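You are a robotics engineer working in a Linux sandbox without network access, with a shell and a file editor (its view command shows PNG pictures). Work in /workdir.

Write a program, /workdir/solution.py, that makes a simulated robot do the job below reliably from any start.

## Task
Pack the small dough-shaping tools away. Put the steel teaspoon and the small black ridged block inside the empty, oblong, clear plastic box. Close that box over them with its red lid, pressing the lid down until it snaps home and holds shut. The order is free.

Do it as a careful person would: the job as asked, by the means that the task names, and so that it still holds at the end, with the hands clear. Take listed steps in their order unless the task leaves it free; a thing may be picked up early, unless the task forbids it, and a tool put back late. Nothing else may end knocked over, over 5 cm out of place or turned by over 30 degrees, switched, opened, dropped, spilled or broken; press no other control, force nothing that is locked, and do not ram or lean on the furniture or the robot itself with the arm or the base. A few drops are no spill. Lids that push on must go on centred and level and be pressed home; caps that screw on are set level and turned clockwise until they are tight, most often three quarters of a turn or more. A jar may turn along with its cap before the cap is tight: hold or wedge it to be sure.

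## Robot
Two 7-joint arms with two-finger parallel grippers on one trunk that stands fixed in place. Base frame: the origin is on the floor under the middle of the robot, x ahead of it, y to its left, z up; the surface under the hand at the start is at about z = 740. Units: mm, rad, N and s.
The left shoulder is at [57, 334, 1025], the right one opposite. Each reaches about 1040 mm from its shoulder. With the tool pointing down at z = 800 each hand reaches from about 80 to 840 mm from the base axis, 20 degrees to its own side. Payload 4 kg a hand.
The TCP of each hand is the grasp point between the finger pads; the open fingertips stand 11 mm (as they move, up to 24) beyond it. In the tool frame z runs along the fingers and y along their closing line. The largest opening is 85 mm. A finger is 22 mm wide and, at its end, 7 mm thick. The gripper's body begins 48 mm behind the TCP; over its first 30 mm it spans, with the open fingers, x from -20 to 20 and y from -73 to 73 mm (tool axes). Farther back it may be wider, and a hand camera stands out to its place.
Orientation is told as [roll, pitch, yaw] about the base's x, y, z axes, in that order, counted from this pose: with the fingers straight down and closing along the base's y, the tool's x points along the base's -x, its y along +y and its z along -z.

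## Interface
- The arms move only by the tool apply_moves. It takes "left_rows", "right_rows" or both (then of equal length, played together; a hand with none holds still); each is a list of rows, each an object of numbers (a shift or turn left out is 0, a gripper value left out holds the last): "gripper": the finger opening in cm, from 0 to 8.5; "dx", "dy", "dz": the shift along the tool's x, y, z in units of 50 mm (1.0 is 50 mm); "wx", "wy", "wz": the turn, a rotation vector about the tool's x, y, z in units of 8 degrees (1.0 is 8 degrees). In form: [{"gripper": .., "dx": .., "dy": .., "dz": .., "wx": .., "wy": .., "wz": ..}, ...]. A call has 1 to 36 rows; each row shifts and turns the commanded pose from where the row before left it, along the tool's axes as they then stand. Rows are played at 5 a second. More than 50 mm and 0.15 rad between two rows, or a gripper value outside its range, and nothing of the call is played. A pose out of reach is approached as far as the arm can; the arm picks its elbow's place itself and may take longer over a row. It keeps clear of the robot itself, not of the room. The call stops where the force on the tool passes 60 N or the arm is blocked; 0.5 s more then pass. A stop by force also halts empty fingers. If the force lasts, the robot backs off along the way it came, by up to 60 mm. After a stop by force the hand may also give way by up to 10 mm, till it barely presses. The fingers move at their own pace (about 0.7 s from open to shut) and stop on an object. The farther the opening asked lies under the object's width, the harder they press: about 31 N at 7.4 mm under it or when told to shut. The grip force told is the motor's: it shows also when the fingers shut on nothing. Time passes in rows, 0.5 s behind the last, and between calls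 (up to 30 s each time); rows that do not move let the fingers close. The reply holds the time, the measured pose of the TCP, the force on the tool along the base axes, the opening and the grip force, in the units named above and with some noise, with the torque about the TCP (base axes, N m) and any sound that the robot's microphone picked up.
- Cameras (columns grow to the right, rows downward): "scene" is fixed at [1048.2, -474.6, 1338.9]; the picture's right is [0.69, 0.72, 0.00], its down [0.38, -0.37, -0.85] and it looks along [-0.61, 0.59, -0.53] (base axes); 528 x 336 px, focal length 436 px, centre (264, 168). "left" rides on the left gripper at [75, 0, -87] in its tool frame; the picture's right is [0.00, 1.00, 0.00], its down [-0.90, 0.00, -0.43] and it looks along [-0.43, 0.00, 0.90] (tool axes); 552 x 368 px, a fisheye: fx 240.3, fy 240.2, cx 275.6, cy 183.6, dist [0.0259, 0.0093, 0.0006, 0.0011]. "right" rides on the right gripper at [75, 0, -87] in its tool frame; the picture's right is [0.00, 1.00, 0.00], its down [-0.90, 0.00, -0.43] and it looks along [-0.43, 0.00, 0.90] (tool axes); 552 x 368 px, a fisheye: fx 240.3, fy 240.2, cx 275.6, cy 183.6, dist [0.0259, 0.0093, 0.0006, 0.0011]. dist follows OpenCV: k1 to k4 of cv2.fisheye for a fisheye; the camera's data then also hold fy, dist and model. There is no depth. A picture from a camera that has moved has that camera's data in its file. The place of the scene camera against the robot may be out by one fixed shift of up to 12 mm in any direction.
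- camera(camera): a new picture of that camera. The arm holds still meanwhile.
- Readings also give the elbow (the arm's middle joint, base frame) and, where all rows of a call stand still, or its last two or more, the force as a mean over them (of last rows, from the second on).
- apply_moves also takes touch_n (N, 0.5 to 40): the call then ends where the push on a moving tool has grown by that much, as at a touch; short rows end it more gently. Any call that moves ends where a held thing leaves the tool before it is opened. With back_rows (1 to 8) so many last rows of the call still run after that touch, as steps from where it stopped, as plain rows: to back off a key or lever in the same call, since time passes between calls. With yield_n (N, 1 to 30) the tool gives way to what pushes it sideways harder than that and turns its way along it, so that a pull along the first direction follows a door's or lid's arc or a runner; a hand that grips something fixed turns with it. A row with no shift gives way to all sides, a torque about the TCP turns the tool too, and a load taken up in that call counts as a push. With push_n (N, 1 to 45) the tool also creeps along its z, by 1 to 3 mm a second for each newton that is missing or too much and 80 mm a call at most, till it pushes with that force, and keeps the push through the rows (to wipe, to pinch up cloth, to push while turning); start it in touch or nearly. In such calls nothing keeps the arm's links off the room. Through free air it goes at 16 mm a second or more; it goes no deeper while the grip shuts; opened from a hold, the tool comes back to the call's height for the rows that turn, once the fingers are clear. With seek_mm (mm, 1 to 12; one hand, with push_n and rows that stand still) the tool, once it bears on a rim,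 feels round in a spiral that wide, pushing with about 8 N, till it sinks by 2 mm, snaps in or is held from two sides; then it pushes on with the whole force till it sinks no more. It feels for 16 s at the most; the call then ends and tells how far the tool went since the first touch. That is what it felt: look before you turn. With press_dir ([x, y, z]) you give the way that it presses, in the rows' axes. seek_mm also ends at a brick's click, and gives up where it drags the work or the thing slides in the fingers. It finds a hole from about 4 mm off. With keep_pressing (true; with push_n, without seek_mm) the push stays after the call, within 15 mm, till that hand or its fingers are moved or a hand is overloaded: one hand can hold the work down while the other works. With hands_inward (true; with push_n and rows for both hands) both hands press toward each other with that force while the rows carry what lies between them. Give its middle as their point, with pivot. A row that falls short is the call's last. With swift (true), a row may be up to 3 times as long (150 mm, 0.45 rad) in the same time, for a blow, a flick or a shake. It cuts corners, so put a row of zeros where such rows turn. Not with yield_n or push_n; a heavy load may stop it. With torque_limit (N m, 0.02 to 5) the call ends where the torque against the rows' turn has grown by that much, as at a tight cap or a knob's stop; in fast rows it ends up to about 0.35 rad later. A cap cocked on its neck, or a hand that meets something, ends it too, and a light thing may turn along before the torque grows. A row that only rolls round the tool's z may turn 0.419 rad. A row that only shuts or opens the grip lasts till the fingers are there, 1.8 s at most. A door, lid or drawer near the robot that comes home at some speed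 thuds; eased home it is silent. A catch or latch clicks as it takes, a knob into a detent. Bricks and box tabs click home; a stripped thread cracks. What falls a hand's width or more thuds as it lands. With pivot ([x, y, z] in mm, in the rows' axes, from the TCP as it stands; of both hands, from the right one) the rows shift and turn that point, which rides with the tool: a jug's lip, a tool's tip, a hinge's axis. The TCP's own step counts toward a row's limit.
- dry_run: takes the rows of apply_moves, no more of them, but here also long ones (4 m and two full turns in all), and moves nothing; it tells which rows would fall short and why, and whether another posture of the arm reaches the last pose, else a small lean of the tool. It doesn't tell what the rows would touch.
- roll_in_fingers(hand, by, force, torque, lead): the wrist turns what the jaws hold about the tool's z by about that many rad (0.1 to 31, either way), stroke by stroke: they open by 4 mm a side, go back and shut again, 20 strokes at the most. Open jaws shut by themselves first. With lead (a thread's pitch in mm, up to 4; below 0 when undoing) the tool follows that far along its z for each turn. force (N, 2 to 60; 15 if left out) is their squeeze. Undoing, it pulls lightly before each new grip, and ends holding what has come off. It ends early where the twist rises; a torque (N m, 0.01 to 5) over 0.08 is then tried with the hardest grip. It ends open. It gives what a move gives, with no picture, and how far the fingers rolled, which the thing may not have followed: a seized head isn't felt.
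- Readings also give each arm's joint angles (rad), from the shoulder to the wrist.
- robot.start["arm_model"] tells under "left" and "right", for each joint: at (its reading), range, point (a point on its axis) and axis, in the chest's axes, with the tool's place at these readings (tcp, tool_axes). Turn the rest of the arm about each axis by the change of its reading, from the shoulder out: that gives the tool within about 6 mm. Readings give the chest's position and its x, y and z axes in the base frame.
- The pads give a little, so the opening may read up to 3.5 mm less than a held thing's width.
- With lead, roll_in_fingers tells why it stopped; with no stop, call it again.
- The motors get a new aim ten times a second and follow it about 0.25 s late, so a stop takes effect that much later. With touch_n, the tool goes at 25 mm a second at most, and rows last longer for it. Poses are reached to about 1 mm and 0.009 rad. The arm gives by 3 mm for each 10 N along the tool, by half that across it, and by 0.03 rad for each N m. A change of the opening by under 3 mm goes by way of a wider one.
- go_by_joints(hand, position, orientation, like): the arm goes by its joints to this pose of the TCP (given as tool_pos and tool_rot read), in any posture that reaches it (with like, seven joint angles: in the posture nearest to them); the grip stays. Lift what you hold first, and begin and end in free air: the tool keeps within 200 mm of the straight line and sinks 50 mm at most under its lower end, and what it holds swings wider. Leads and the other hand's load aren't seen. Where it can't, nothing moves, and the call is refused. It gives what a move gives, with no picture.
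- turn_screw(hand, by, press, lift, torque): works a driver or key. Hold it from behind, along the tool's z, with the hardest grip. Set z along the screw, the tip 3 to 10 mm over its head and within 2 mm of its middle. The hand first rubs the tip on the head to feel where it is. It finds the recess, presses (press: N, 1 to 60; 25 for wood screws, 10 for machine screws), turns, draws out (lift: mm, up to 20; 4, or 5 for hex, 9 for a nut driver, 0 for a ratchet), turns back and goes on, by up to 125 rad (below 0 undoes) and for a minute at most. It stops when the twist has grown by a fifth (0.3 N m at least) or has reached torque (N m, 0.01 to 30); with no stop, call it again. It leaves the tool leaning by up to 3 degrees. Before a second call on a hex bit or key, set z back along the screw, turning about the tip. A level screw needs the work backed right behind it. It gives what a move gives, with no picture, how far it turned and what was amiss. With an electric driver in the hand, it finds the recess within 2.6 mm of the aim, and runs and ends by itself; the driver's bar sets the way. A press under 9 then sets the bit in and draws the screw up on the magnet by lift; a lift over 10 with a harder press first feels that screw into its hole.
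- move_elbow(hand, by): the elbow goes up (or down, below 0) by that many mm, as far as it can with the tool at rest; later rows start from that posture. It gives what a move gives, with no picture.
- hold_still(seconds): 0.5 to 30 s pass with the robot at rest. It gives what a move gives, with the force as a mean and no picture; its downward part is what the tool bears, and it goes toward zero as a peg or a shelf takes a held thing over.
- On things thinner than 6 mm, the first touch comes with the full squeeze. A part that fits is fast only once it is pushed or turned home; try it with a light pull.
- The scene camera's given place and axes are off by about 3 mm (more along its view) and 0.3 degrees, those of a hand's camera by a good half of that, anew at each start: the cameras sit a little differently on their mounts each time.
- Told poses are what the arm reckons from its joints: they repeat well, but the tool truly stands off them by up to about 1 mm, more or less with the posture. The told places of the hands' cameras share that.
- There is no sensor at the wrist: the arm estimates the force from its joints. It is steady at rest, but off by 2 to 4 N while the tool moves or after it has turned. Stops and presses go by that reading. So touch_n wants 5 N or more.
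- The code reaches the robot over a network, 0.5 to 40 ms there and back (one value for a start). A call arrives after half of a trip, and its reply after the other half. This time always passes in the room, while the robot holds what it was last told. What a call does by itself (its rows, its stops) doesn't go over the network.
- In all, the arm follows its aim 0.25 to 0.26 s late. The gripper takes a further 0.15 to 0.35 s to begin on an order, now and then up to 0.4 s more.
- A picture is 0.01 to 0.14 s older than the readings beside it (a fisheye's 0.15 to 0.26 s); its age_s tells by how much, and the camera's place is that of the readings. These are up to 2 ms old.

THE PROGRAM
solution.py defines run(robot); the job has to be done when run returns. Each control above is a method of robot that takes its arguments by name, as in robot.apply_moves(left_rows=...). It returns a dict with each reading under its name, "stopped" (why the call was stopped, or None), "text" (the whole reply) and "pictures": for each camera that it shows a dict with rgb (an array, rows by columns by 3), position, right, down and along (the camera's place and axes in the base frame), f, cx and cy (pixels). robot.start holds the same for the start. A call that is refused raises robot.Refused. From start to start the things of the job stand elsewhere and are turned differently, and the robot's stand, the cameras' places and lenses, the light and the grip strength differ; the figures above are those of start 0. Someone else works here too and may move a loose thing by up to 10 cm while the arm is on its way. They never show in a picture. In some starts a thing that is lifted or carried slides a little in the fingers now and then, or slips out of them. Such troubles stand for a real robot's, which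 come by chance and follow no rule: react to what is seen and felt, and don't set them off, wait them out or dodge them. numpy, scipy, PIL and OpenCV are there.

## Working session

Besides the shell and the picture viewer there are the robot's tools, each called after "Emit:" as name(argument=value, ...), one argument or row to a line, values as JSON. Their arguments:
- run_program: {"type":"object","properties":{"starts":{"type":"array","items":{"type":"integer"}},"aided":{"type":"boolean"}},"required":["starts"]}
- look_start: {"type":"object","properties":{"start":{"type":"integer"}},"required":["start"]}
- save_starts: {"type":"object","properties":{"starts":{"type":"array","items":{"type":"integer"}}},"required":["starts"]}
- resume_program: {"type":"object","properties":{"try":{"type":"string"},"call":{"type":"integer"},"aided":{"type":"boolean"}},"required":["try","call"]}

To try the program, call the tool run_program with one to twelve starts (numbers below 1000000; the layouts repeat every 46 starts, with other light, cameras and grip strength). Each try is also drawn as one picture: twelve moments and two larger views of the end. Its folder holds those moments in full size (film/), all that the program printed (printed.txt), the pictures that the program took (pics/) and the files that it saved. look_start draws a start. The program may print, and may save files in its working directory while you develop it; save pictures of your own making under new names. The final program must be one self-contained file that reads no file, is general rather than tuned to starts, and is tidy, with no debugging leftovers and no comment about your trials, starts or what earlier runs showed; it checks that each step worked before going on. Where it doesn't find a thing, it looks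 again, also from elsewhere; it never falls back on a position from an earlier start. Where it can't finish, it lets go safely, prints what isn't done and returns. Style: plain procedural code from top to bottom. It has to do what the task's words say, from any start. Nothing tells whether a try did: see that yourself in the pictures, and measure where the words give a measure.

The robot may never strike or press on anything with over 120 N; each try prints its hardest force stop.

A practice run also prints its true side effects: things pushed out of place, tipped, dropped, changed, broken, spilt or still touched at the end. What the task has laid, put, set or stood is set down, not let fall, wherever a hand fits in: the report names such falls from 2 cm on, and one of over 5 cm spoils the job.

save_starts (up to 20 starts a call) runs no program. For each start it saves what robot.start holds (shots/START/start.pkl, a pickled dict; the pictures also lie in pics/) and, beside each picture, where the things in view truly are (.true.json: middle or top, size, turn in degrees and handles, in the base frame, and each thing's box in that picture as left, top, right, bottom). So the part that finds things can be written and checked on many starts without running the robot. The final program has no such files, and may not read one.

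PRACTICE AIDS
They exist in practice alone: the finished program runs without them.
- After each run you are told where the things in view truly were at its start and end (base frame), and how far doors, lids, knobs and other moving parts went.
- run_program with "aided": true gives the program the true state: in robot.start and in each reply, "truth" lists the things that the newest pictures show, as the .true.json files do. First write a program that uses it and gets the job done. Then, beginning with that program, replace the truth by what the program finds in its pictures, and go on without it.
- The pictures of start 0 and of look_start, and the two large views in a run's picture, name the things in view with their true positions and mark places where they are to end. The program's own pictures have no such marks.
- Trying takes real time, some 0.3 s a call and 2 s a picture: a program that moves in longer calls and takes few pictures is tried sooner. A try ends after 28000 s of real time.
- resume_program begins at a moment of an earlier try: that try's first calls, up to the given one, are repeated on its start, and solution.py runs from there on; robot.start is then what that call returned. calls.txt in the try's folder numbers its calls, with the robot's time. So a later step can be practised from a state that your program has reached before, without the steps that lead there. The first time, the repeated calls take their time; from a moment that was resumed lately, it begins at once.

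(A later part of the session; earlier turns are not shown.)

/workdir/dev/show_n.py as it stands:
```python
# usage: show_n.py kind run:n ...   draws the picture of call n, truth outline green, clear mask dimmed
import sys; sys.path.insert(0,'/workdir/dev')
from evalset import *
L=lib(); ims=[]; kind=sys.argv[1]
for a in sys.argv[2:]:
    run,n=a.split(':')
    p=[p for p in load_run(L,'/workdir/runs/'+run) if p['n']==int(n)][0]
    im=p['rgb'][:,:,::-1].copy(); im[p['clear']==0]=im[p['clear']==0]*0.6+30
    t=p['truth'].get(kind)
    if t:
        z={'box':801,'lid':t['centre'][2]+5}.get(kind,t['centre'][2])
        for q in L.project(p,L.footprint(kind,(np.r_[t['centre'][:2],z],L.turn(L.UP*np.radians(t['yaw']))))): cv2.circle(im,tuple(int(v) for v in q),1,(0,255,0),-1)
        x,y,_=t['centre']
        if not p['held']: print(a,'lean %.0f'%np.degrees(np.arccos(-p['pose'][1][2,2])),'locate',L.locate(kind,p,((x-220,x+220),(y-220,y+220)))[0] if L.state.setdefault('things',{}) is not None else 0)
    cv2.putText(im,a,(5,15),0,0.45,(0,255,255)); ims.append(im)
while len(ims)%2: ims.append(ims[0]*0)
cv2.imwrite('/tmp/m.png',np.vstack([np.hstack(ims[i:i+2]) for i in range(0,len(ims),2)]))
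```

Emit:
run_program(
  starts=[47,48,49,50,51,52,53,54,55,56,69,67],
  aided=true,
)

```text
start 47: the program ran to its end; ended at 197 s after 115 calls; force stops 0; side effects: none; picture: runs/028_start47/film.png
truly, at the start (base frame, mm): teaspoon middle [728.0, 209.0, 747.0], turned 90.0 degrees; food box top [623.0, 20.0, 744.0], turned -101.0 degrees; small ridged block middle [630.0, 249.0, 746.0], turned -102.0 degrees; food box middle [623.0, 20.0, 770.0], turned -101.0 degrees
truly, at the end (base frame, mm): food box top [626.0, 26.0, 744.0], turned -101.0 degrees; food box middle [626.0, 26.0, 770.0], turned -101.0 degrees; lid middle [626.0, 26.0, 799.0], turned 79.0 degrees
FAULT #22 drop block far at gap 106
While putting the spoon and the block in the box: the left hand stopped short: the held thing left the tool (injected)
END clock 196.7 calls 115 cpu 17

start 48: the program ran to its end; ended at 500 s after 288 calls; force stops 0; side effects: none; picture: runs/028_start48/film.png
truly, at the start (base frame, mm): teaspoon middle [796.0, 145.0, 747.0], turned -128.0 degrees; food box top [620.0, -25.0, 744.0], turned 106.0 degrees; small ridged block middle [871.0, -193.0, 746.0], turned -80.0 degrees; food box middle [620.0, -25.0, 770.0], turned 106.0 degrees
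truly, at the end (base frame, mm): teaspoon middle [619.0, -36.0, 751.0], turned 106.0 degrees; food box top [621.0, -36.0, 744.0], turned 106.0 degrees; small ridged block middle [637.0, -31.0, 756.0], turned -78.0 degrees; food box middle [621.0, -36.0, 770.0], turned 106.0 degrees; lid middle [621.0, -36.0, 799.0], turned -74.0 degrees
#24 t=51.9 right stop=row 3 (right hand): the held thing left the tool [] F=[0.4, 0.2, 0.3] w=0.0
While putting the spoon and the block in the box: the right hand stopped short: stopped in row 3 (right hand): the held thing left the tool; the commanded pose is now the measured one
While putting the spoon and the block in the box: the block is not in the grip, which reads 0.0 mm
#76 t=129.8 left stop=row 4 (left hand): the held thing left the tool [] F=[1.3, -1.1, 0.2] w=0.0
While putting the spoon and the block in the box: the left hand stopped short: stopped in row 4 (left hand): the held thing left the tool; the commanded pose is now the measured one
FAULT #157 drop lid near at gap -7
While shutting the box: the right hand stopped short: the held thing left the tool (injected)
While shutting the box: no hand can bring the lid to the box
While shutting the box: no hand can bring the lid to the box
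While shutting the box: the fingers landed on the box
While shutting the box: the box is not where it was
END clock 499.8 calls 288 cpu 39

start 49: the program ran to its end; ended at 629 s after 389 calls; force stops 0; side effects: none; picture: runs/028_start49/film.png
truly, at the start (base frame, mm): teaspoon middle [965.0, 156.0, 747.0], turned 156.0 degrees; food box top [803.0, 85.0, 744.0], turned -66.0 degrees; small ridged block middle [929.0, -10.0, 746.0], turned -98.0 degrees; food box middle [803.0, 85.0, 770.0], turned -66.0 degrees; lid middle [730.0, -170.0, 753.0], turned -90.0 degrees
truly, at the end (base frame, mm): teaspoon middle [660.0, 42.0, 751.0], turned 114.0 degrees; food box top [655.0, 40.0, 744.0], turned -67.0 degrees; small ridged block middle [897.0, 67.0, 754.0], turned -113.0 degrees; food box middle [655.0, 40.0, 770.0], turned -67.0 degrees; lid middle [730.0, -170.0, 753.0], turned -90.0 degrees
While putting the spoon and the block in the box: the fingertips missed the block
FAULT #69 drop spoon near at gap 19
While putting the spoon and the block in the box: the left hand stopped short: the held thing left the tool (injected)
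#107 t=210.6 left stop=row 3 (left hand): the held thing left the tool [] F=[-0.3, -1.5, -1.3] w=0.0
While putting the spoon and the block in the box: the left hand stopped short: stopped in row 3 (left hand): the held thing left the tool; the commanded pose is now the measured one
Not done: putting the spoon and the block in the box
END clock 629.4 calls 389 cpu 62

start 50: the program ran to its end; ended at 353 s after 234 calls; force stops 0; side effects: none; picture: runs/028_start50/film.png
truly, at the start (base frame, mm): teaspoon middle [767.0, 465.0, 747.0], turned 56.0 degrees; food box top [729.0, 127.0, 744.0], turned -104.0 degrees; small ridged block middle [881.0, 311.0, 746.0], turned -75.0 degrees; food box middle [729.0, 127.0, 770.0], turned -104.0 degrees
truly, at the end (base frame, mm): teaspoon middle [671.0, 278.0, 760.0], turned -99.0 degrees; food box top [670.0, 280.0, 744.0], turned -104.0 degrees; small ridged block middle [683.0, 276.0, 750.0], turned -105.0 degrees; food box middle [670.0, 280.0, 770.0], turned -104.0 degrees; lid middle [703.0, 143.0, 780.0], turned -68.0 degrees
FAULT #84 drop lid near at gap 11
While shutting the box: the left hand stopped short: the held thing left the tool (injected)
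While shutting the box: the lid is not where it was
While shutting the box: the fingertips missed the lid
While shutting the box: the fingertips missed the lid
While shutting the box: the fingertips missed the lid
While shutting the box: the fingertips missed the lid
While shutting the box: the fingertips missed the lid
While shutting the box: the fingertips missed the lid
While shutting the box: the fingertips missed the lid
While shutting the box: the fingertips missed the lid
While shutting the box: the fingertips missed the lid
While shutting the box: the fingertips missed the lid
While shutting the box: the fingertips missed the lid
While shutting the box: the fingertips missed the lid
Not done: shutting the box
END clock 353.4 calls 234 cpu 24

start 51: the program ran to its end; ended at 282 s after 159 calls; force stops 0; side effects: none; picture: runs/028_start51/film.png
truly, at the start (base frame, mm): teaspoon middle [730.0, 276.0, 747.0], turned 23.0 degrees; food box top [735.0, 80.0, 744.0], turned -153.0 degrees; small ridged block middle [587.0, 250.0, 746.0], turned -8.0 degrees; food box middle [735.0, 80.0, 770.0], turned -153.0 degrees; lid middle [730.0, -220.0, 753.0], turned -90.0 degrees
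truly, at the end (base frame, mm): teaspoon middle [741.0, 84.0, 757.0], turned 26.0 degrees; food box top [740.0, 85.0, 744.0], turned -152.0 degrees; small ridged block middle [737.0, 81.0, 750.0], turned 27.0 degrees; food box middle [740.0, 85.0, 770.0], turned -152.0 degrees; lid middle [740.0, 85.0, 799.0], turned 28.0 degrees
While putting the spoon and the block in the box: the block is not in the grip, which reads 0.0 mm
FAULT #91 drop lid near at gap 29
While shutting the box: the right hand stopped short: the held thing left the tool (injected)
END clock 281.8 calls 159 cpu 22

start 52: the program ran to its end; ended at 236 s after 140 calls; force stops 0; side effects: none; picture: runs/028_start52/film.png
truly, at the start (base frame, mm): teaspoon middle [619.0, 371.0, 747.0], turned 32.0 degrees; food box top [691.0, -1.0, 744.0], turned 140.0 degrees; small ridged block middle [913.0, 142.0, 746.0], turned -7.0 degrees; food box middle [691.0, -1.0, 770.0], turned 140.0 degrees; lid middle [730.0, -220.0, 753.0], turned -90.0 degrees
truly, at the end (base frame, mm): teaspoon middle [697.0, -1.0, 751.0], turned -40.0 degrees; food box top [695.0, -3.0, 744.0], turned 140.0 degrees; small ridged block middle [689.0, 15.0, 758.0], turned 140.0 degrees; food box middle [695.0, -3.0, 770.0], turned 140.0 degrees; lid middle [695.0, -3.0, 799.0], turned -40.0 degrees
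FAULT #52 drop block far at gap 66
While putting the spoon and the block in the box: the left hand stopped short: the held thing left the tool (injected)
END clock 236.3 calls 140 cpu 19

start 53: the program ran to its end; ended at 216 s after 126 calls; force stops 0; side effects: none; picture: runs/028_start53/film.png
truly, at the start (base frame, mm): teaspoon middle [617.0, 229.0, 747.0], turned -143.0 degrees; food box top [650.0, -41.0, 744.0], turned 119.0 degrees; small ridged block middle [762.0, 125.0, 746.0], turned -136.0 degrees; food box middle [650.0, -41.0, 770.0], turned 119.0 degrees; lid middle [680.0, -270.0, 753.0], turned -90.0 degrees
truly, at the end (base frame, mm): teaspoon middle [656.0, -45.0, 759.0], turned 122.0 degrees; food box top [655.0, -46.0, 744.0], turned 119.0 degrees; small ridged block middle [656.0, -48.0, 750.0], turned -60.0 degrees; food box middle [655.0, -46.0, 770.0], turned 119.0 degrees; lid middle [655.0, -46.0, 799.0], turned -61.0 degrees
FAULT #40 drop spoon near at gap 23
While putting the spoon and the block in the box: the left hand stopped short: the held thing left the tool (injected)
END clock 215.8 calls 126 cpu 18

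start 54: the program ran to its end; ended at 259 s after 152 calls; force stops 0; side effects: none; picture: runs/028_start54/film.png
truly, at the start (base frame, mm): teaspoon middle [808.0, 209.0, 747.0], turned 165.0 degrees; food box top [582.0, 253.0, 744.0], turned -48.0 degrees; small ridged block middle [709.0, 438.0, 746.0], turned -141.0 degrees; food box middle [582.0, 253.0, 770.0], turned -48.0 degrees
truly, at the end (base frame, mm): teaspoon middle [587.0, 253.0, 757.0], turned 130.0 degrees; food box top [586.0, 251.0, 744.0], turned -48.0 degrees; small ridged block middle [591.0, 249.0, 750.0], turned -49.0 degrees; food box middle [586.0, 251.0, 770.0], turned -48.0 degrees; lid middle [586.0, 251.0, 799.0], turned -48.0 degrees
FAULT #40 drop spoon near at gap 40
While putting the spoon and the block in the box: the left hand stopped short: the held thing left the tool (injected)
#104 t=175.6 left stop=row 8 (left hand): the held thing left the tool [] F=[2.9, 1.2, -1.1] w=0.0
While shutting the box: the left hand stopped short: stopped in row 8 (left hand): the held thing left the tool; the commanded pose is now the measured one
END clock 258.9 calls 152 cpu 22

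start 55: the program ran to its end; ended at 326 s after 196 calls; force stops 0; side effects: none; picture: runs/028_start55/film.png
truly, at the start (base frame, mm): teaspoon middle [747.0, 172.0, 747.0], turned 57.0 degrees; food box top [891.0, -56.0, 744.0], turned 41.0 degrees; small ridged block middle [936.0, 228.0, 746.0], turned 147.0 degrees; food box middle [891.0, -56.0, 770.0], turned 41.0 degrees
truly, at the end (base frame, mm): teaspoon middle [881.0, -56.0, 751.0], turned 42.0 degrees; food box top [879.0, -54.0, 744.0], turned 42.0 degrees; food box middle [879.0, -54.0, 770.0], turned 42.0 degrees
FAULT #69 drop block near at gap -44
While putting the spoon and the block in the box: the left hand stopped short: the held thing left the tool (injected)
END clock 326.3 calls 196 cpu 29

start 56: the program ran to its end; ended at 309 s after 174 calls; force stops 0; side effects: none; picture: runs/028_start56/film.png
truly, at the start (base frame, mm): teaspoon middle [669.0, 198.0, 747.0], turned 27.0 degrees; food box top [880.0, 148.0, 744.0], turned 8.0 degrees; small ridged block middle [702.0, 350.0, 746.0], turned -21.0 degrees; food box middle [880.0, 148.0, 770.0], turned 8.0 degrees; lid middle [730.0, -170.0, 753.0], turned -90.0 degrees
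truly, at the end (base frame, mm): food box middle [869.0, 143.0, 770.0], turned 9.0 degrees
While putting the spoon and the block in the box: the block is not in the grip, which reads 0.0 mm
FAULT #56 drop block near at gap 30
While putting the spoon and the block in the box: the left hand stopped short: the held thing left the tool (injected)
END clock 309.3 calls 174 cpu 23

start 69: the program ran to its end; ended at 243 s after 149 calls; force stops 0; side effects: none; picture: runs/028_start69/film.png
truly, at the start (base frame, mm): teaspoon middle [856.0, 371.0, 747.0], turned -25.0 degrees; food box top [685.0, 305.0, 744.0], turned 53.0 degrees; small ridged block middle [705.0, 466.0, 746.0], turned -138.0 degrees; food box middle [685.0, 305.0, 770.0], turned 53.0 degrees; lid middle [730.0, -170.0, 753.0], turned -90.0 degrees
truly, at the end (base frame, mm): food box middle [690.0, 313.0, 770.0], turned 53.0 degrees; lid middle [690.0, 313.0, 799.0], turned 53.0 degrees
FAULT #22 drop block far at gap 80
#23 t=49.0 left stop= ['heard: thud'] F=[-0.5, 1.5, -0.8] w=85.1
While putting the spoon and the block in the box: the left hand stopped short: the held thing left the tool (injected)
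#46 t=81.3 left stop=row 3 (left hand): the held thing left the tool [] F=[0.8, -1.0, 0.2] w=0.0
While putting the spoon and the block in the box: the left hand stopped short: stopped in row 3 (left hand): the held thing left the tool; the commanded pose is now the measured one
END clock 242.8 calls 149 cpu 20

start 67: the program ran to its end; ended at 262 s after 146 calls; force stops 0; side effects: none; picture: runs/028_start67/film.png
truly, at the start (base frame, mm): teaspoon middle [653.0, 341.0, 747.0], turned 18.0 degrees; food box top [581.0, 190.0, 744.0], turned -83.0 degrees; small ridged block middle [800.0, 251.0, 746.0], turned 36.0 degrees; food box middle [581.0, 190.0, 770.0], turned -83.0 degrees; lid middle [680.0, -170.0, 753.0], turned -90.0 degrees
truly, at the end (base frame, mm): teaspoon middle [583.0, 202.0, 757.0], turned -85.0 degrees; food box top [582.0, 202.0, 744.0], turned -83.0 degrees; food box middle [582.0, 202.0, 770.0], turned -83.0 degrees; lid middle [582.0, 202.0, 799.0], turned 97.0 degrees
FAULT #71 drop lid near at gap -24
While shutting the box: the right hand stopped short: the held thing left the tool (injected)
END clock 261.9 calls 146 cpu 21
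```

```bash
cd /workdir; sed -n 1,110p runs/028_start49/trace.txt | cut -c1-170
```

```text
  #14 survey box at [804.9  84.7 801. ] yaw 114 err [ 1.9 -0.3] -0.4 truez 770.0 tilt 0
  #14 survey lid at [ 731.5 -169.8  753. ] yaw -90 err [1.5 0.2] -0.1 truez 753.0 tilt 3
  #14 survey spoon at [968.5 151.3 747. ] yaw 153 err [ 3.5 -4.7] -2.7 truez 747.0 tilt 0
  #14 survey block at [933.5  -4.9 747. ] yaw 83 err [4.5 5.1] 1.2 truez 746.0 tilt 0
  #14 edge 556.0
  #14 rearrange ['block', 'spoon'] ('box', array([-150.,  -45.,    0.]))
  #16 spot box at [803.2  85.6 801. ] yaw 113 err [0.2 0.6] -0.5 truez 770.0 tilt 0
  #16 rearrange ['block', 'spoon'] ('box', array([-150.,  -45.,    0.]))
  #20 touch_down None z 803.4 w 35.5
  #21 grip left box 7.4
  #27 spot box at [653.1  39.7 801. ] yaw 113 err [0.1 1.7] -0.4 truez 770.0 tilt 0
  #27 shifted box [-150.  -45.    0.] box shift [-150.1  -45.9    0. ]
  #27 rearrange ['block', 'spoon'] ('block', array([-195.,  345.,    0.]))
  #30 spot block at [931.7 -12.1 747. ] yaw 80 err [ 2.7 -2.1] -1.7 truez 746.0 tilt 0
  #30 rearrange ['block', 'spoon'] ('block', array([-195.,  360.,    0.]))
  #35 touch_down None z 768.7 w 0.0
While putting the spoon and the block in the box: the fingertips missed the block
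  #39 spot lid at [ 729.6 -171.2  753. ] yaw -90 err [-0.4 -1.2] -0.1 truez 753.0 tilt 3
  #43 spot box at [653.1  39.5 801. ] yaw 113 err [0.1 1.5] -0.4 truez 770.0 tilt 0
  #46 spot block at [1001.4   -5.8  747. ] yaw 56 err [-0.6 -1.8] -1.5 truez 746.0 tilt 0
  #49 spot spoon at [968.9 157.2 747. ] yaw 158 err [3.9 1.2] 2.1 truez 747.0 tilt 0
  #49 rearrange ['spoon', 'block'] ('spoon', array([-240.,   30.,    0.]))
  #51 spot spoon at [967.6 155.8 747. ] yaw 156 err [ 2.6 -0.2] -0.4 truez 747.0 tilt 0
  #51 rearrange ['spoon', 'block'] ('spoon', array([-240.,   30.,    0.]))
      #55 t=122.5 left stop=row 8 (left hand): TOUCH [] F=[2.2, -0.2, 1.3] w=0.0
  #55 touch_down 1.2172958499594415 z 770.6 w 0.0
  #55 touch spoon left lean 32
  #61 spot spoon at [725.2 188.6 747. ] yaw 155 err [0.2 0.6] -1.0 truez 747.0 tilt 0
  #61 shifted spoon [-240.   30.    0.] box shift [-150.1  -45.9    0. ]
  #61 plan spoon ('left', 0.0, 1, 1)
  #63 spot spoon at [724.8 188.7 747. ] yaw 155 err [-0.2  0.7] -1.0 truez 747.0 tilt 0
  #67 touch_down None z 764.7 w 35.9
  #68 grip left spoon 6.2
FAULT #69 drop spoon near at gap 19
While putting the spoon and the block in the box: the left hand stopped short: the held thing left the tool (injected)
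  #76 spot lid at [ 730.9 -170.8  753. ] yaw -90 err [ 0.9 -0.8] -0.0 truez 753.0 tilt 3
  #80 spot box at [653.2  39.7 801. ] yaw 113 err [0.2 1.7] -0.4 truez 770.0 tilt 0
  #83 spot block at [1001.5   -4.7  747. ] yaw 54 err [-0.5 -0.7] -3.6 truez 746.0 tilt 0
  #86 spot spoon at [706.1 113.4 747. ] yaw 149 err [1.1 1.4] -0.6 truez 747.0 tilt 5
  #86 rearrange ['spoon', 'block'] ('spoon', array([15., 75.,  0.]))
  #88 spot spoon at [706.9 112.2 747. ] yaw 150 err [1.9 0.2] -0.4 truez 747.0 tilt 5
  #88 rearrange ['spoon', 'block'] ('spoon', array([15., 75.,  0.]))
      #92 t=188.8 left stop=row 7 (left hand): TOUCH [] F=[-1.5, 1.3, 0.6] w=0.0
  #92 touch_down 1.4555445158628117 z 766.1 w 0.0
  #92 touch spoon left lean 60
  #98 spot spoon at [721.6 188.1 747. ] yaw 151 err [0.6 1.1] 1.0 truez 747.0 tilt 0
  #98 shifted spoon [15. 75.  0.] box shift [-150.1  -45.9    0. ]
  #98 plan spoon ('left', 0.0, 1, 1)
  #100 spot spoon at [722.3 188.5 747. ] yaw 149 err [1.3 1.5] -0.7 truez 747.0 tilt 0
  #104 touch_down None z 765.0 w 35.9
  #105 grip left spoon 6.2
      #107 t=210.6 left stop=row 3 (left hand): the held thing left the tool [] F=[-0.3, -1.5, -1.3] w=0.0
While putting the spoon and the block in the box: the left hand stopped short: stopped in row 3 (left hand): the held thing left the tool; the commanded pose is now the m
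  #111 spot lid at [ 730.4 -170.4  753. ] yaw -90 err [ 0.4 -0.4] 0.0 truez 753.0 tilt 3
  #115 spot box at [653.1  39.8 801. ] yaw 113 err [0.1 1.8] -0.4 truez 770.0 tilt 0
  #118 spot block at [1003.5   -3.7  747. ] yaw 55 err [1.5 0.3] -3.3 truez 746.0 tilt 0
  #121 spot spoon at [737.8 179.4 747. ] yaw 143 err [1.8 1.4] 1.7 truez 747.0 tilt 13
  #121 plan spoon ('left', 0.0, 1, 1)
  #123 spot spoon at [737.9 178.4 747. ] yaw 142 err [1.9 0.4] 1.0 truez 747.0 tilt 13
  #127 touch_down None z 765.3 w 35.5
  #128 grip left spoon 6.2
  #131 spot box at [653.8  39.1 801. ] yaw 113 err [0.8 1.1] -0.3 truez 770.0 tilt 0
  #134 touch_down None z 778.3 w 6.2
  #139 spot box at [655.3  41.2 801. ] yaw 113 err [0.3 1.2] 0.2 truez 770.0 tilt 0
  #139 spot spoon None (true [660.0, 42.0, 751.0])
  #139 in box spoon True
  #139 rearrange ['block'] ('block', array([-270.,  210.,    0.]))
  #142 spot block at [1002.8   -5.5  747. ] yaw 60 err [ 0.8 -1.5] 1.7 truez 746.0 tilt 0
  #142 rearrange ['block'] ('block', array([-270.,  210.,    0.]))
      #147 t=285.2 left stop=row 8 (left hand): TOUCH [] F=[-2.8, -1.1, 1.0] w=0.0
  #147 touch_down -1.8112519667834022 z 771.7 w 0.0
  #147 touch block left lean 64
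  #154 spot block None (true [897.0, 67.0, 754.0])
  #156 spot block None (true [897.0, 67.0, 754.0])
  #158 spot block None (true [897.0, 67.0, 754.0])
  #185 survey block at [903.7  72.8 747. ] yaw 72 err [6.7 5.8] 5.3 truez 754.0 tilt 90
  #185 edge 556.0
  #185 shifted block [-270.  210.    0.] box shift [-150.1  -45.9    0. ]
  #185 rearrange ['block'] ('block', array([-180.,  120.,    0.]))
  #188 spot block None (true [897.0, 67.0, 754.0])
  #190 spot block None (true [897.0, 67.0, 754.0])
  #192 spot block None (true [897.0, 67.0, 754.0])
  #219 survey block at [904.7  73.  747. ] yaw 73 err [7.7 6. ] 6.4 truez 754.0 tilt 90
  #219 edge 556.0
  #219 rearrange ['block'] ('block', array([-180.,  120.,    0.]))
  #222 spot block None (true [897.0, 67.0, 754.0])
  #224 spot block None (true [897.0, 67.0, 754.0])
  #226 spot block None (true [897.0, 67.0, 754.0])
  #240 survey block at [897.8  63.4 747. ] yaw 65 err [ 0.8 -3.6] -1.7 truez 754.0 tilt 90
  #240 edge 556.0
  #240 rearrange ['block'] ('block', array([-165.,  135.,    0.]))
  #242 spot block None (true [897.0, 67.0, 754.0])
  #244 spot block None (true [897.0, 67.0, 754.0])
  #246 spot block None (true [897.0, 67.0, 754.0])
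  #273 survey block at [904.6  73.4 747. ] yaw 72 err [7.6 6.4] 5.2 truez 754.0 tilt 90
  #273 edge 556.0
  #273 rearrange ['block'] ('block', array([-180.,  120.,    0.]))
  #276 spot block None (true [897.0, 67.0, 754.0])
  #278 spot block None (true [897.0, 67.0, 754.0])
  #280 spot block None (true [897.0, 67.0, 754.0])
  #294 survey block at [897.9  64.1 747. ] yaw 65 err [ 0.9 -2.9] -2.2 truez 754.0 tilt 90
  #294 edge 556.0
  #294 rearrange ['block'] ('block', array([-165.,  135.,    0.]))
  #296 spot block None (true [897.0, 67.0, 754.0])
  #298 spot block None (true [897.0, 67.0, 754.0])
  #300 spot block None (true [897.0, 67.0, 754.0])
  #314 survey block at [899.6  62.9 747. ] yaw 65 err [ 2.6 -4.1] -1.7 truez 754.0 tilt 90
  #314 edge 556.0
  #314 rearrange ['block'] ('block', array([-165.,  150.,    0.]))
  #316 spot block None (true [897.0, 67.0, 754.0])
```

```bash
cd /workdir && grep -n -A45 "FAULT" runs/028_start50/trace.txt | cut -c1-170; echo ------; grep -A50 FAULT runs/028_start48/trace.txt | cut -c1-170
```

```text
42:FAULT #84 drop lid near at gap 11
43-While shutting the box: the left hand stopped short: the held thing left the tool (injected)
44-  #91 spot lid at [752.8  20.8 753. ] yaw -67 err [-0.2 -1.2] 0.2 truez 784.0 tilt 25
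45-  #93 spot box at [729.3 128.9 801. ] yaw 76 err [-0.7 -1.1] -0.0 truez 770.0 tilt 0
46-  #93 rearrange ['lid'] ('box', array([-60., 150.,   0.]))
47-  #95 spot box at [729.5 128.9 801. ] yaw 76 err [-0.5 -1.1] 0.1 truez 770.0 tilt 0
48-  #95 rearrange ['lid'] ('box', array([-60., 150.,   0.]))
49-  #99 touch_down None z 800.2 w 35.6
50-  #100 grip left box 7.9
51-  #106 spot box at [669.7 278.5 801. ] yaw 76 err [-0.3 -1.5] -0.1 truez 770.0 tilt 0
52-  #106 shifted box [-60. 150.   0.] box shift [-59.8 149.6   0. ]
53-  #108 spot box at [671.2 280.  801. ] yaw 76 err [1.2 0. ] -0.2 truez 770.0 tilt 0
54-  #110 spot box at [668.1 280.3 801. ] yaw 76 err [-1.9  0.3] 0.0 truez 770.0 tilt 0
55-  #110 MEASURE left box at [669.7 280.2 801. ] yaw 76 err [-0.3  0.2] -0.1 truez 770.0 tilt 0
56-  #112 spot lid None (true [703.0, 143.0, 780.0])
57-  #114 spot lid at [701.5 143.7 753. ] yaw -68 err [-1.5  0.7] 0.2 truez 780.0 tilt 22
58-While shutting the box: the lid is not where it was
59-  #116 spot lid at [702.6 141.3 801. ] yaw -68 err [-0.4 -1.7] 0.1 truez 780.0 tilt 22
60-  #118 spot lid at [702.9 142.1 801. ] yaw -68 err [-0.1 -0.9] 0.3 truez 780.0 tilt 22
61-  #122 touch_down None z 819.9 w 0.0
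62-While shutting the box: the fingertips missed the lid
63-  #126 spot lid at [702.8 141.6 801. ] yaw -68 err [-0.2 -1.4] 0.2 truez 780.0 tilt 22
64-  #128 spot lid at [702.8 141.5 801. ] yaw -68 err [-0.2 -1.5] 0.2 truez 780.0 tilt 22
65-  #132 touch_down None z 819.0 w 0.0
66-While shutting the box: the fingertips missed the lid
67-  #136 spot lid at [702.5 141.9 801. ] yaw -68 err [-0.5 -1.1] 0.2 truez 780.0 tilt 22
68-  #138 spot lid at [702.5 141.9 801. ] yaw -68 err [-0.5 -1.1] 0.2 truez 780.0 tilt 22
69-  #142 touch_down None z 818.8 w 0.0
70-While shutting the box: the fingertips missed the lid
71-  #146 spot lid at [702.8 141.5 801. ] yaw -68 err [-0.2 -1.5] 0.2 truez 780.0 tilt 22
72-  #148 spot lid at [702.6 141.6 801. ] yaw -68 err [-0.4 -1.4] 0.2 truez 780.0 tilt 22
73-  #152 touch_down None z 819.0 w 0.0
74-While shutting the box: the fingertips missed the lid
75-  #156 spot lid at [702.5 141.8 801. ] yaw -68 err [-0.5 -1.2] 0.2 truez 780.0 tilt 22
76-  #158 spot lid at [702.6 141.7 801. ] yaw -68 err [-0.4 -1.3] 0.2 truez 780.0 tilt 22
77-  #162 touch_down None z 819.1 w 0.0
78-While shutting the box: the fingertips missed the lid
79-  #166 spot lid at [702.8 141.7 801. ] yaw -68 err [-0.2 -1.3] 0.2 truez 780.0 tilt 22
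80-  #168 spot lid at [702.8 141.7 801. ] yaw -68 err [-0.2 -1.3] 0.3 truez 780.0 tilt 22
81-  #172 touch_down None z 818.6 w 0.0
82-While shutting the box: the fingertips missed the lid
83-  #176 spot lid at [702.7 141.8 801. ] yaw -68 err [-0.3 -1.2] 0.2 truez 780.0 tilt 22
84-  #178 spot lid at [702.6 141.8 801. ] yaw -68 err [-0.4 -1.2] 0.2 truez 780.0 tilt 22
85-  #182 touch_down None z 818.3 w 0.0
86-While shutting the box: the fingertips missed the lid
87-  #186 spot lid at [702.6 141.7 801. ] yaw -68 err [-0.4 -1.3] 0.2 truez 780.0 tilt 22
------
FAULT #157 drop lid near at gap -7
While shutting the box: the right hand stopped short: the held thing left the tool (injected)
  #164 spot lid None (true [703.0, -45.0, 778.0])
  #166 spot lid None (true [703.0, -45.0, 778.0])
  #168 spot lid at [703.9 -41.5 753. ] yaw 94 err [0.9 3.5] -0.3 truez 778.0 tilt 40
  #170 spot box at [619.6 -22.6 801. ] yaw 107 err [-0.4  2.4] -0.3 truez 770.0 tilt 0
  #170 rearrange ['lid'] ('box', array([   0., -285.,    0.]))
  #172 spot box None (true [620.0, -25.0, 770.0])
  #174 spot box at [577.2  -1.6 801. ] yaw 18 err [-42.8  23.4] -89.0 truez 770.0 tilt 0
  #174 LEANS
While shutting the box: no hand can bring the lid to the box
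  #176 spot lid at [700.1 -41.9 753. ] yaw 94 err [-2.9  3.1] -0.0 truez 778.0 tilt 40
  #179 spot box at [621.4 -25.3 801. ] yaw 107 err [ 1.4 -0.3] -0.4 truez 770.0 tilt 0
  #179 rearrange ['lid'] ('box', array([   0., -285.,    0.]))
  #182 spot box at [575.6   3.4 801. ] yaw -173 err [-44.4  28.4] 80.3 truez 770.0 tilt 0
  #182 LEANS
While shutting the box: no hand can bring the lid to the box
  #184 spot lid at [703.7 -43.1 753. ] yaw -86 err [0.7 1.9] 179.8 truez 778.0 tilt 40
  #187 spot box at [620.4 -25.  801. ] yaw 107 err [ 0.4 -0. ] -0.4 truez 770.0 tilt 0
  #187 rearrange ['lid'] ('box', array([   0., -285.,    0.]))
  #190 spot box at [575.2   3.6 801. ] yaw -173 err [-44.8  28.6] 80.3 truez 770.0 tilt 0
  #190 rearrange ['lid'] ('lid', array([ 0., 60.,  0.]))
  #192 spot lid at [687.  -48.4 753. ] yaw -99 err [-16.   -3.4] 166.8 truez 778.0 tilt 40
  #192 rearrange ['lid'] ('box', array([  0., 120.,   0.]))
      #197 t=338.4 left stop=row 3 (left hand): TOUCH [] F=[-0.2, 0.5, 0.1] w=35.3
  #197 touch_down 22.73479313532414 z 823.7 w 35.3
While shutting the box: the fingers landed on the box
  #201 spot lid at [702.2 -41.3 753. ] yaw 94 err [-0.8  3.7] 0.3 truez 778.0 tilt 40
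  #205 spot box at [621.  -25.3 801. ] yaw 107 err [-0.  -0.3] -0.4 truez 770.0 tilt 0
  #205 rearrange ['lid'] ('box', array([   0., -285.,    0.]))
  #208 spot box at [575.3   3.4 801. ] yaw -173 err [-45.7  28.4] 80.2 truez 770.0 tilt 0
  #210 spot box at [618.6 -24.4 801. ] yaw 107 err [-2.4  0.6] -0.4 truez 770.0 tilt 0
While shutting the box: the box is not where it was
  #212 spot lid at [689.  -51.3 753. ] yaw -94 err [-14.   -6.3] 171.5 truez 778.0 tilt 40
  #214 spot box None (true [621.0, -25.0, 770.0])
  #216 spot box at [621.3 -23.1 801. ] yaw 107 err [0.3 1.9] -0.2 truez 770.0 tilt 0
  #216 rearrange ['lid'] ('box', array([   0., -300.,    0.]))
  #218 spot box None (true [621.0, -25.0, 770.0])
  #220 spot box at [621.2 -23.2 801. ] yaw 107 err [0.2 1.8] -0.2 truez 770.0 tilt 0
  #220 rearrange ['lid'] ('box', array([   0., -300.,    0.]))
  #224 touch_down None z 800.7 w 34.9
  #225 grip right box 7.6
  #232 spot box at [ 619.7 -325.7  801. ] yaw 107 err [0.7 2.3] -0.2 truez 770.0 tilt 0
  #232 shifted box [   0. -300.    0.] box shift [  -1.5 -302.4    0. ]
  #232 rearrange ['lid'] ('lid', array([-30., -15.,   0.]))
  #234 spot lid at [705.3 -50.2 753. ] yaw 107 err [-0.7  2.8] -0.0 truez 753.0 tilt 3
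  #236 spot box at [ 617.8 -326.1  801. ] yaw 107 err [-1.2  1.9] -0.2 truez 770.0 tilt 0
  #238 spot box at [ 620.4 -328.1  801. ] yaw 107 err [ 1.4 -0.1] -0.2 truez 770.0 tilt 0
  #238 MEASURE right box at [ 619.1 -327.1  801. ] yaw 107 err [0.1 0.9] -0.2 truez 770.0 tilt 0
  #240 spot lid at [707.4 -51.9 753. ] yaw 107 err [1.4 1.1] -0.3 truez 753.0 tilt 3
  #242 spot lid at [704.3 -52.6 753. ] yaw 107 err [-1.7  0.4] -0.3 truez 753.0 tilt 3
```

```bash
cd /workdir && for f in runs/0{19,2[0-9]}_*/trace.txt; do grep -B3 -A0 "stop=.*left the tool\|not in the grip" $f | grep -v "^--" | grep "grip \|left the tool \[\|not in the grip" | grep -v "While.*stopped" | cut -c1-130 | sed "s|^|${f:5:11} |" ; done 2>/dev/null | grep -B1 "left the tool" | grep -v "^--"; echo; grep -B8 -A12 "#104" runs/028_start54/trace.txt | cut -c1-200
```

```text
023_start3/   #34 grip left spoon 5.9
023_start3/       #36 t=88.9 left stop=row 3 (left hand): the held thing left the tool [] F=[-0.7, -3.0, -1.1] w=0.0
023_start3/   #55 grip left spoon 5.9
023_start3/       #57 t=120.9 left stop=row 4 (left hand): the held thing left the tool [] F=[-0.8, -2.3, 1.4] w=0.0
026_start15   #21 grip left spoon 6.3
026_start15       #23 t=56.2 left stop=row 10 (left hand): the held thing left the tool [] F=[1.1, -0.3, -0.9] w=0.0
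026_start15   #42 grip left spoon 6.3
026_start15       #44 t=88.8 left stop=row 13 (left hand): the held thing left the tool [] F=[0.2, -0.6, -0.6] w=0.0
027_start26   #39 grip left spoon 6.4
027_start26       #40 t=76.8 left stop=row 5 (left hand): the held thing left the tool [] F=[2.5, 0.2, -3.0] w=0.0
028_start48   #22 grip right block 60.1
028_start48       #24 t=51.9 right stop=row 3 (right hand): the held thing left the tool [] F=[0.4, 0.2, 0.3] w=0.0
028_start48   #74 grip left spoon 6.7
028_start48       #76 t=129.8 left stop=row 4 (left hand): the held thing left the tool [] F=[1.3, -1.1, 0.2] w=0.0
028_start49   #105 grip left spoon 6.2
028_start49       #107 t=210.6 left stop=row 3 (left hand): the held thing left the tool [] F=[-0.3, -1.5, -1.3] w=0.0
028_start54   #101 grip left lid 50.1
028_start54       #104 t=175.6 left stop=row 8 (left hand): the held thing left the tool [] F=[2.9, 1.2, -1.1] w=0.0
028_start69   #44 grip left block 60.7
028_start69       #46 t=81.3 left stop=row 3 (left hand): the held thing left the tool [] F=[0.8, -1.0, 0.2] w=0.0

  #89 spot box at [582.2 255.6 801. ] yaw 132 err [0.2 2.6] 0.2 truez 770.0 tilt 0
  #89 MEASURE left box at [581.8 253.2 801. ] yaw 132 err [-0.2  0.2] 0.2 truez 770.0 tilt 0
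  #91 spot lid at [ 623.5 -168.   753. ] yaw -90 err [1.5 1. ] 0.1 truez 753.0 tilt 3
  #93 spot lid at [ 620.3 -169.8  753. ] yaw -90 err [-1.7 -0.8] 0.1 truez 753.0 tilt 3
  #93 MEASURE left lid at [ 621.9 -168.9  753. ] yaw -90 err [-0.1  0.1] 0.1 truez 753.0 tilt 3
  #97 touch_down None z 767.9 w 40.0
  #101 grip left lid 50.1
  #102 in hand [94.1  0.7  6.6] [0.1 0.5 0.3] F [ 2.4  1.1 -1.8] dz -0.6 lid z 755.2 lid at [ 621.7 -173.9  755.2] yaw -90 err [-0.3 -1.9] -0.1 truez 753.0 tilt 3
      #104 t=175.6 left stop=row 8 (left hand): the held thing left the tool [] F=[2.9, 1.2, -1.1] w=0.0
While shutting the box: the left hand stopped short: stopped in row 8 (left hand): the held thing left the tool; the commanded pose is now the measured one
  #108 spot lid at [ 625.6 -165.6  753. ] yaw -91 err [1.6 1.4] -0.0 truez 753.0 tilt 3
  #112 spot box at [584.2 252.9 801. ] yaw 132 err [ 2.2 -0.1] 0.1 truez 770.0 tilt 0
  #114 spot box at [582.5 256.6 801. ] yaw 132 err [0.5 3.6] 0.1 truez 770.0 tilt 0
  #116 spot box at [581.2 250.7 801. ] yaw 132 err [-0.8 -2.3] 0.3 truez 770.0 tilt 0
  #116 MEASURE left box at [581.8 253.6 801. ] yaw 132 err [-0.2  0.6] 0.2 truez 770.0 tilt 0
  #118 spot lid at [ 622.9 -169.4  753. ] yaw -91 err [-1.1 -2.4] -0.0 truez 753.0 tilt 3
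  #120 spot lid at [ 625.6 -165.1  753. ] yaw -91 err [1.6 1.9] 0.0 truez 753.0 tilt 3
  #120 MEASURE left lid at [ 624.2 -167.2  753. ] yaw -91 err [ 0.2 -0.2] 0.0 truez 753.0 tilt 3
  #124 touch_down None z 768.4 w 40.3
  #128 grip left lid 50.1
  #129 in hand [94.6 -0.1  7.1] [ 0.9  0.7 -0.4] F [-0.6  0.4 -0.1] dz 0.0 lid z 755.2 lid at [ 622.2 -174.   755.2] yaw -91 err [-0.8 -2. ] -0.1 truez 753.0 tilt 3
```

```bash
cd /workdir && python dev/show_n.py lid 028_start50:91 028_start50:114 028_start50:116 028_start48:174 >/dev/null; cp /tmp/m.png /tmp/m1.png; python dev/show_n.py block 028_start49:142 028_start49:154 028_start49:156 028_start49:158 2>&1 | tail -4
```

```text
028_start49:142 lean 42 locate 0.998110294342041
028_start49:154 lean 0 locate 0.16573619842529297
028_start49:156 lean 0 locate 0.09067738056182861
028_start49:158 lean 6 locate 0.49463120102882385
```

View /tmp/m1.png

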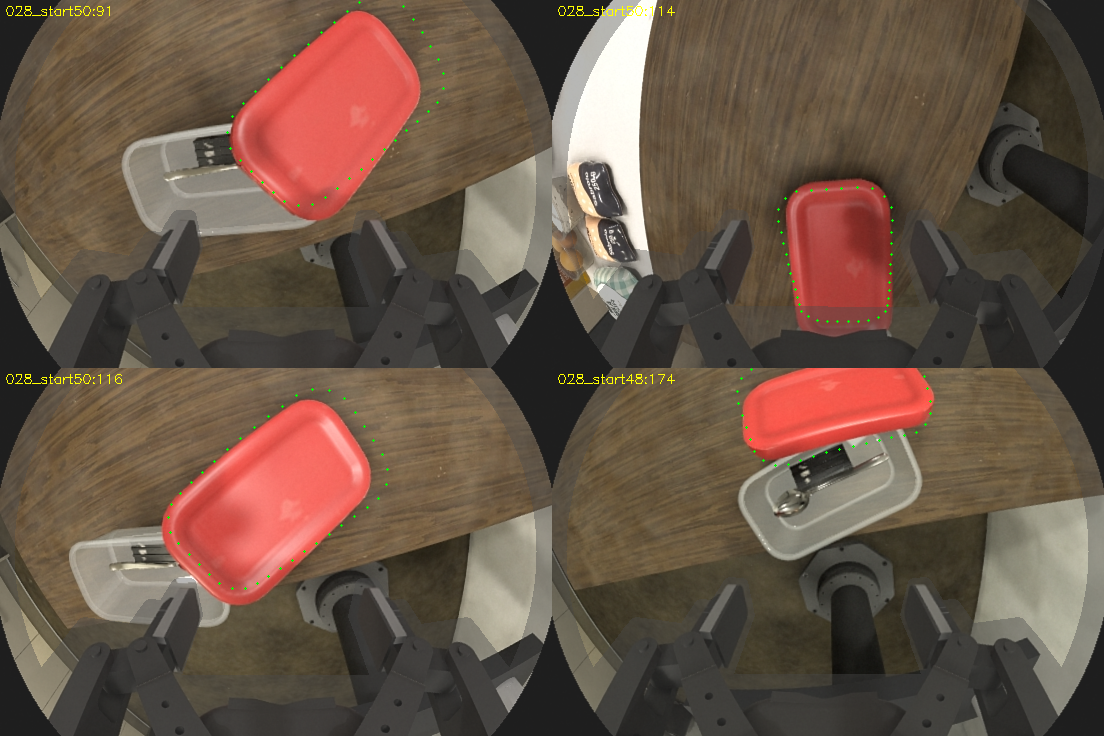

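View /tmp/m.png

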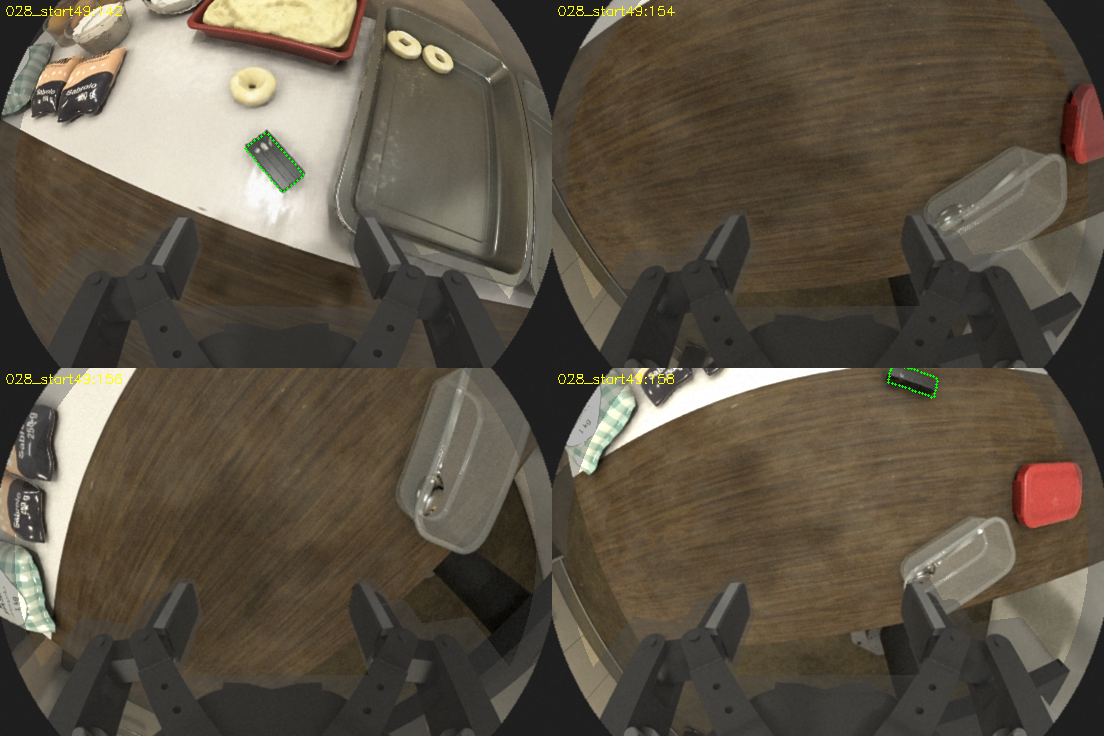

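```bash
cd /workdir && sed -n 143,153p runs/028_start49/calls.txt | cut -c1-300; grep -h "touch block" -A3 runs/0{19,2[0-9]}_*/trace.txt | grep "touch block\|spot block\|shifted" | cut -c1-120 | tail -60
```

```text
143 275.1 s apply_moves
144 279.4 s apply_moves
145 281.1 s apply_moves
146 283.0 s apply_moves
147 285.2 s apply_moves
148 286.1 s apply_moves
149 293.8 s apply_moves
150 296.5 s apply_moves
151 298.1 s apply_moves
152 301.5 s apply_moves
153 303.0 s apply_moves
  #65 spot block at [736.3 281.8 747. ] yaw 91 err [-1.7 -0.2] -2.9 truez 746.0 tilt 0
  #65 shifted block [-195.   30.    0.] box shift [0. 0. 0.]
  #71 touch block left lean 0
  #77 spot block at [737.4 294.9 747. ] yaw 94 err [-1.6 -0.1] -0.1 truez 746.0 tilt 0
  #77 shifted block [ 0. 15.  0.] box shift [0. 0. 0.]
  #20 touch block left lean 56
  #27 spot block at [726.  170.7 747. ] yaw 169 err [-0.   3.7] -2.9 truez 746.0 tilt 0
  #27 shifted block [-285.  105.    0.] box shift [0. 0. 0.]
  #39 touch block left lean 24
  #45 spot block at [676.4 -30.5 747. ] yaw 109 err [-1.6 -0.5] -5.3 truez 746.0 tilt 0
  #45 shifted block [-150.  -30.    0.] box shift [0. 0. 0.]
  #81 touch block left lean 28
  #87 spot block at [742.3 447.6 747. ] yaw 104 err [0.3 0.6] 0.8 truez 746.0 tilt 0
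  #87 shifted block [-165.  -45.    0.] box shift [0. 0. 0.]
  #69 touch block left lean 20
  #75 spot block at [746.6 371.9 747. ] yaw 120 err [ 0.6 -1.1] -1.8 truez 746.0 tilt 0
  #75 shifted block [-120.  195.    0.] box shift [0. 0. 0.]
  #39 touch block left lean 24
  #45 spot block at [741.8 298.9 747. ] yaw 123 err [-1.2  0.9] 0.5 truez 746.0 tilt 0
  #45 shifted block [-150.    0.    0.] box shift [0. 0. 0.]
  #92 touch block left lean 32
  #98 spot block at [750.7 200.1 747. ] yaw 170 err [-1.3  0.1] -5.6 truez 746.0 tilt 0
  #98 shifted block [-180.   60.    0.] box shift [0. 0. 0.]
  #54 touch block left lean 32
  #60 spot block at [755.7 235.7 747. ] yaw 148 err [-0.3 -0.3] 1.9 truez 746.0 tilt 0
  #60 shifted block [-195.   15.    0.] box shift [-181.3   62.3    0. ]
  #58 touch block left lean 48
  #64 spot block at [756.  215.5 747. ] yaw 106 err [-0.   0.5] -3.3 truez 746.0 tilt 0
  #64 shifted block [-240.  150.    0.] box shift [0. 0. 0.]
  #38 touch block left lean 28
  #44 spot block at [740.4 324.7 747. ] yaw 102 err [-0.6 -0.3] 2.6 truez 746.0 tilt 0
  #44 shifted block [-180.   90.    0.] box shift [0. 0. 0.]
  #50 touch block left lean 0
  #56 spot block at [740.5 349.7 747. ] yaw 99 err [-1.5 -1.3] -1.4 truez 746.0 tilt 0
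  #56 shifted block [ 0. 30.  0.] box shift [0. 0. 0.]
  #66 touch block left lean 32
  #72 spot block at [760.  281.5 747. ] yaw 135 err [0.  0.5] 4.0 truez 746.0 tilt 0
  #72 shifted block [-180.   75.    0.] box shift [0. 0. 0.]
  #53 touch block left lean 24
  #59 spot block at [722.1 131.2 747. ] yaw 38 err [-1.9  0.2] -3.1 truez 746.0 tilt 0
  #59 shifted block [-135.   15.    0.] box shift [-225.6    1.4    0. ]
  #113 touch block right lean 24
  #119 spot block at [776.6  11.6 747. ] yaw 115 err [ 2.6 -2.4] -1.0 truez 746.0 tilt 0
  #119 shifted block [-150.  195.    0.] box shift [0. 0. 0.]
  #147 touch block left lean 64
  #154 spot block None (true [897.0, 67.0, 754.0])
  #156 spot block None (true [897.0, 67.0, 754.0])
  #158 spot block None (true [897.0, 67.0, 754.0])
  #38 touch block left lean 32
  #44 spot block at [752.6 198.  747. ] yaw 174 err [-1.4 -1. ] 1.3 truez 746.0 tilt 0
  #44 shifted block [-180.   60.    0.] box shift [0. 0. 0.]
  #71 touch block left lean 0
  #77 spot block at [723.5 142.5 747. ] yaw -123 err [0.5 0.5] 2.2 truez 746.0 tilt 0
  #77 shifted block [ 0. 30.  0.] box shift [0. 0. 0.]
  #53 touch block left lean 32
  #59 spot block at [753. 235. 747.] yaw 151 err [-1. -1.] 4.6 truez 746.0 tilt 0
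  #59 shifted block [-195.   15.    0.] box shift [-178.9   61.7    0. ]
  #95 touch block left lean 16
  #101 spot block at [685.1 157.4 747. ] yaw 52 err [0.1 2.4] 6.0 truez 746.0 tilt 0
  #101 shifted block [ 0. 60.  0.] box shift [-193.4 -133.3    0. ]grep: runs/019_*/trace.txt: No such file or directory
```

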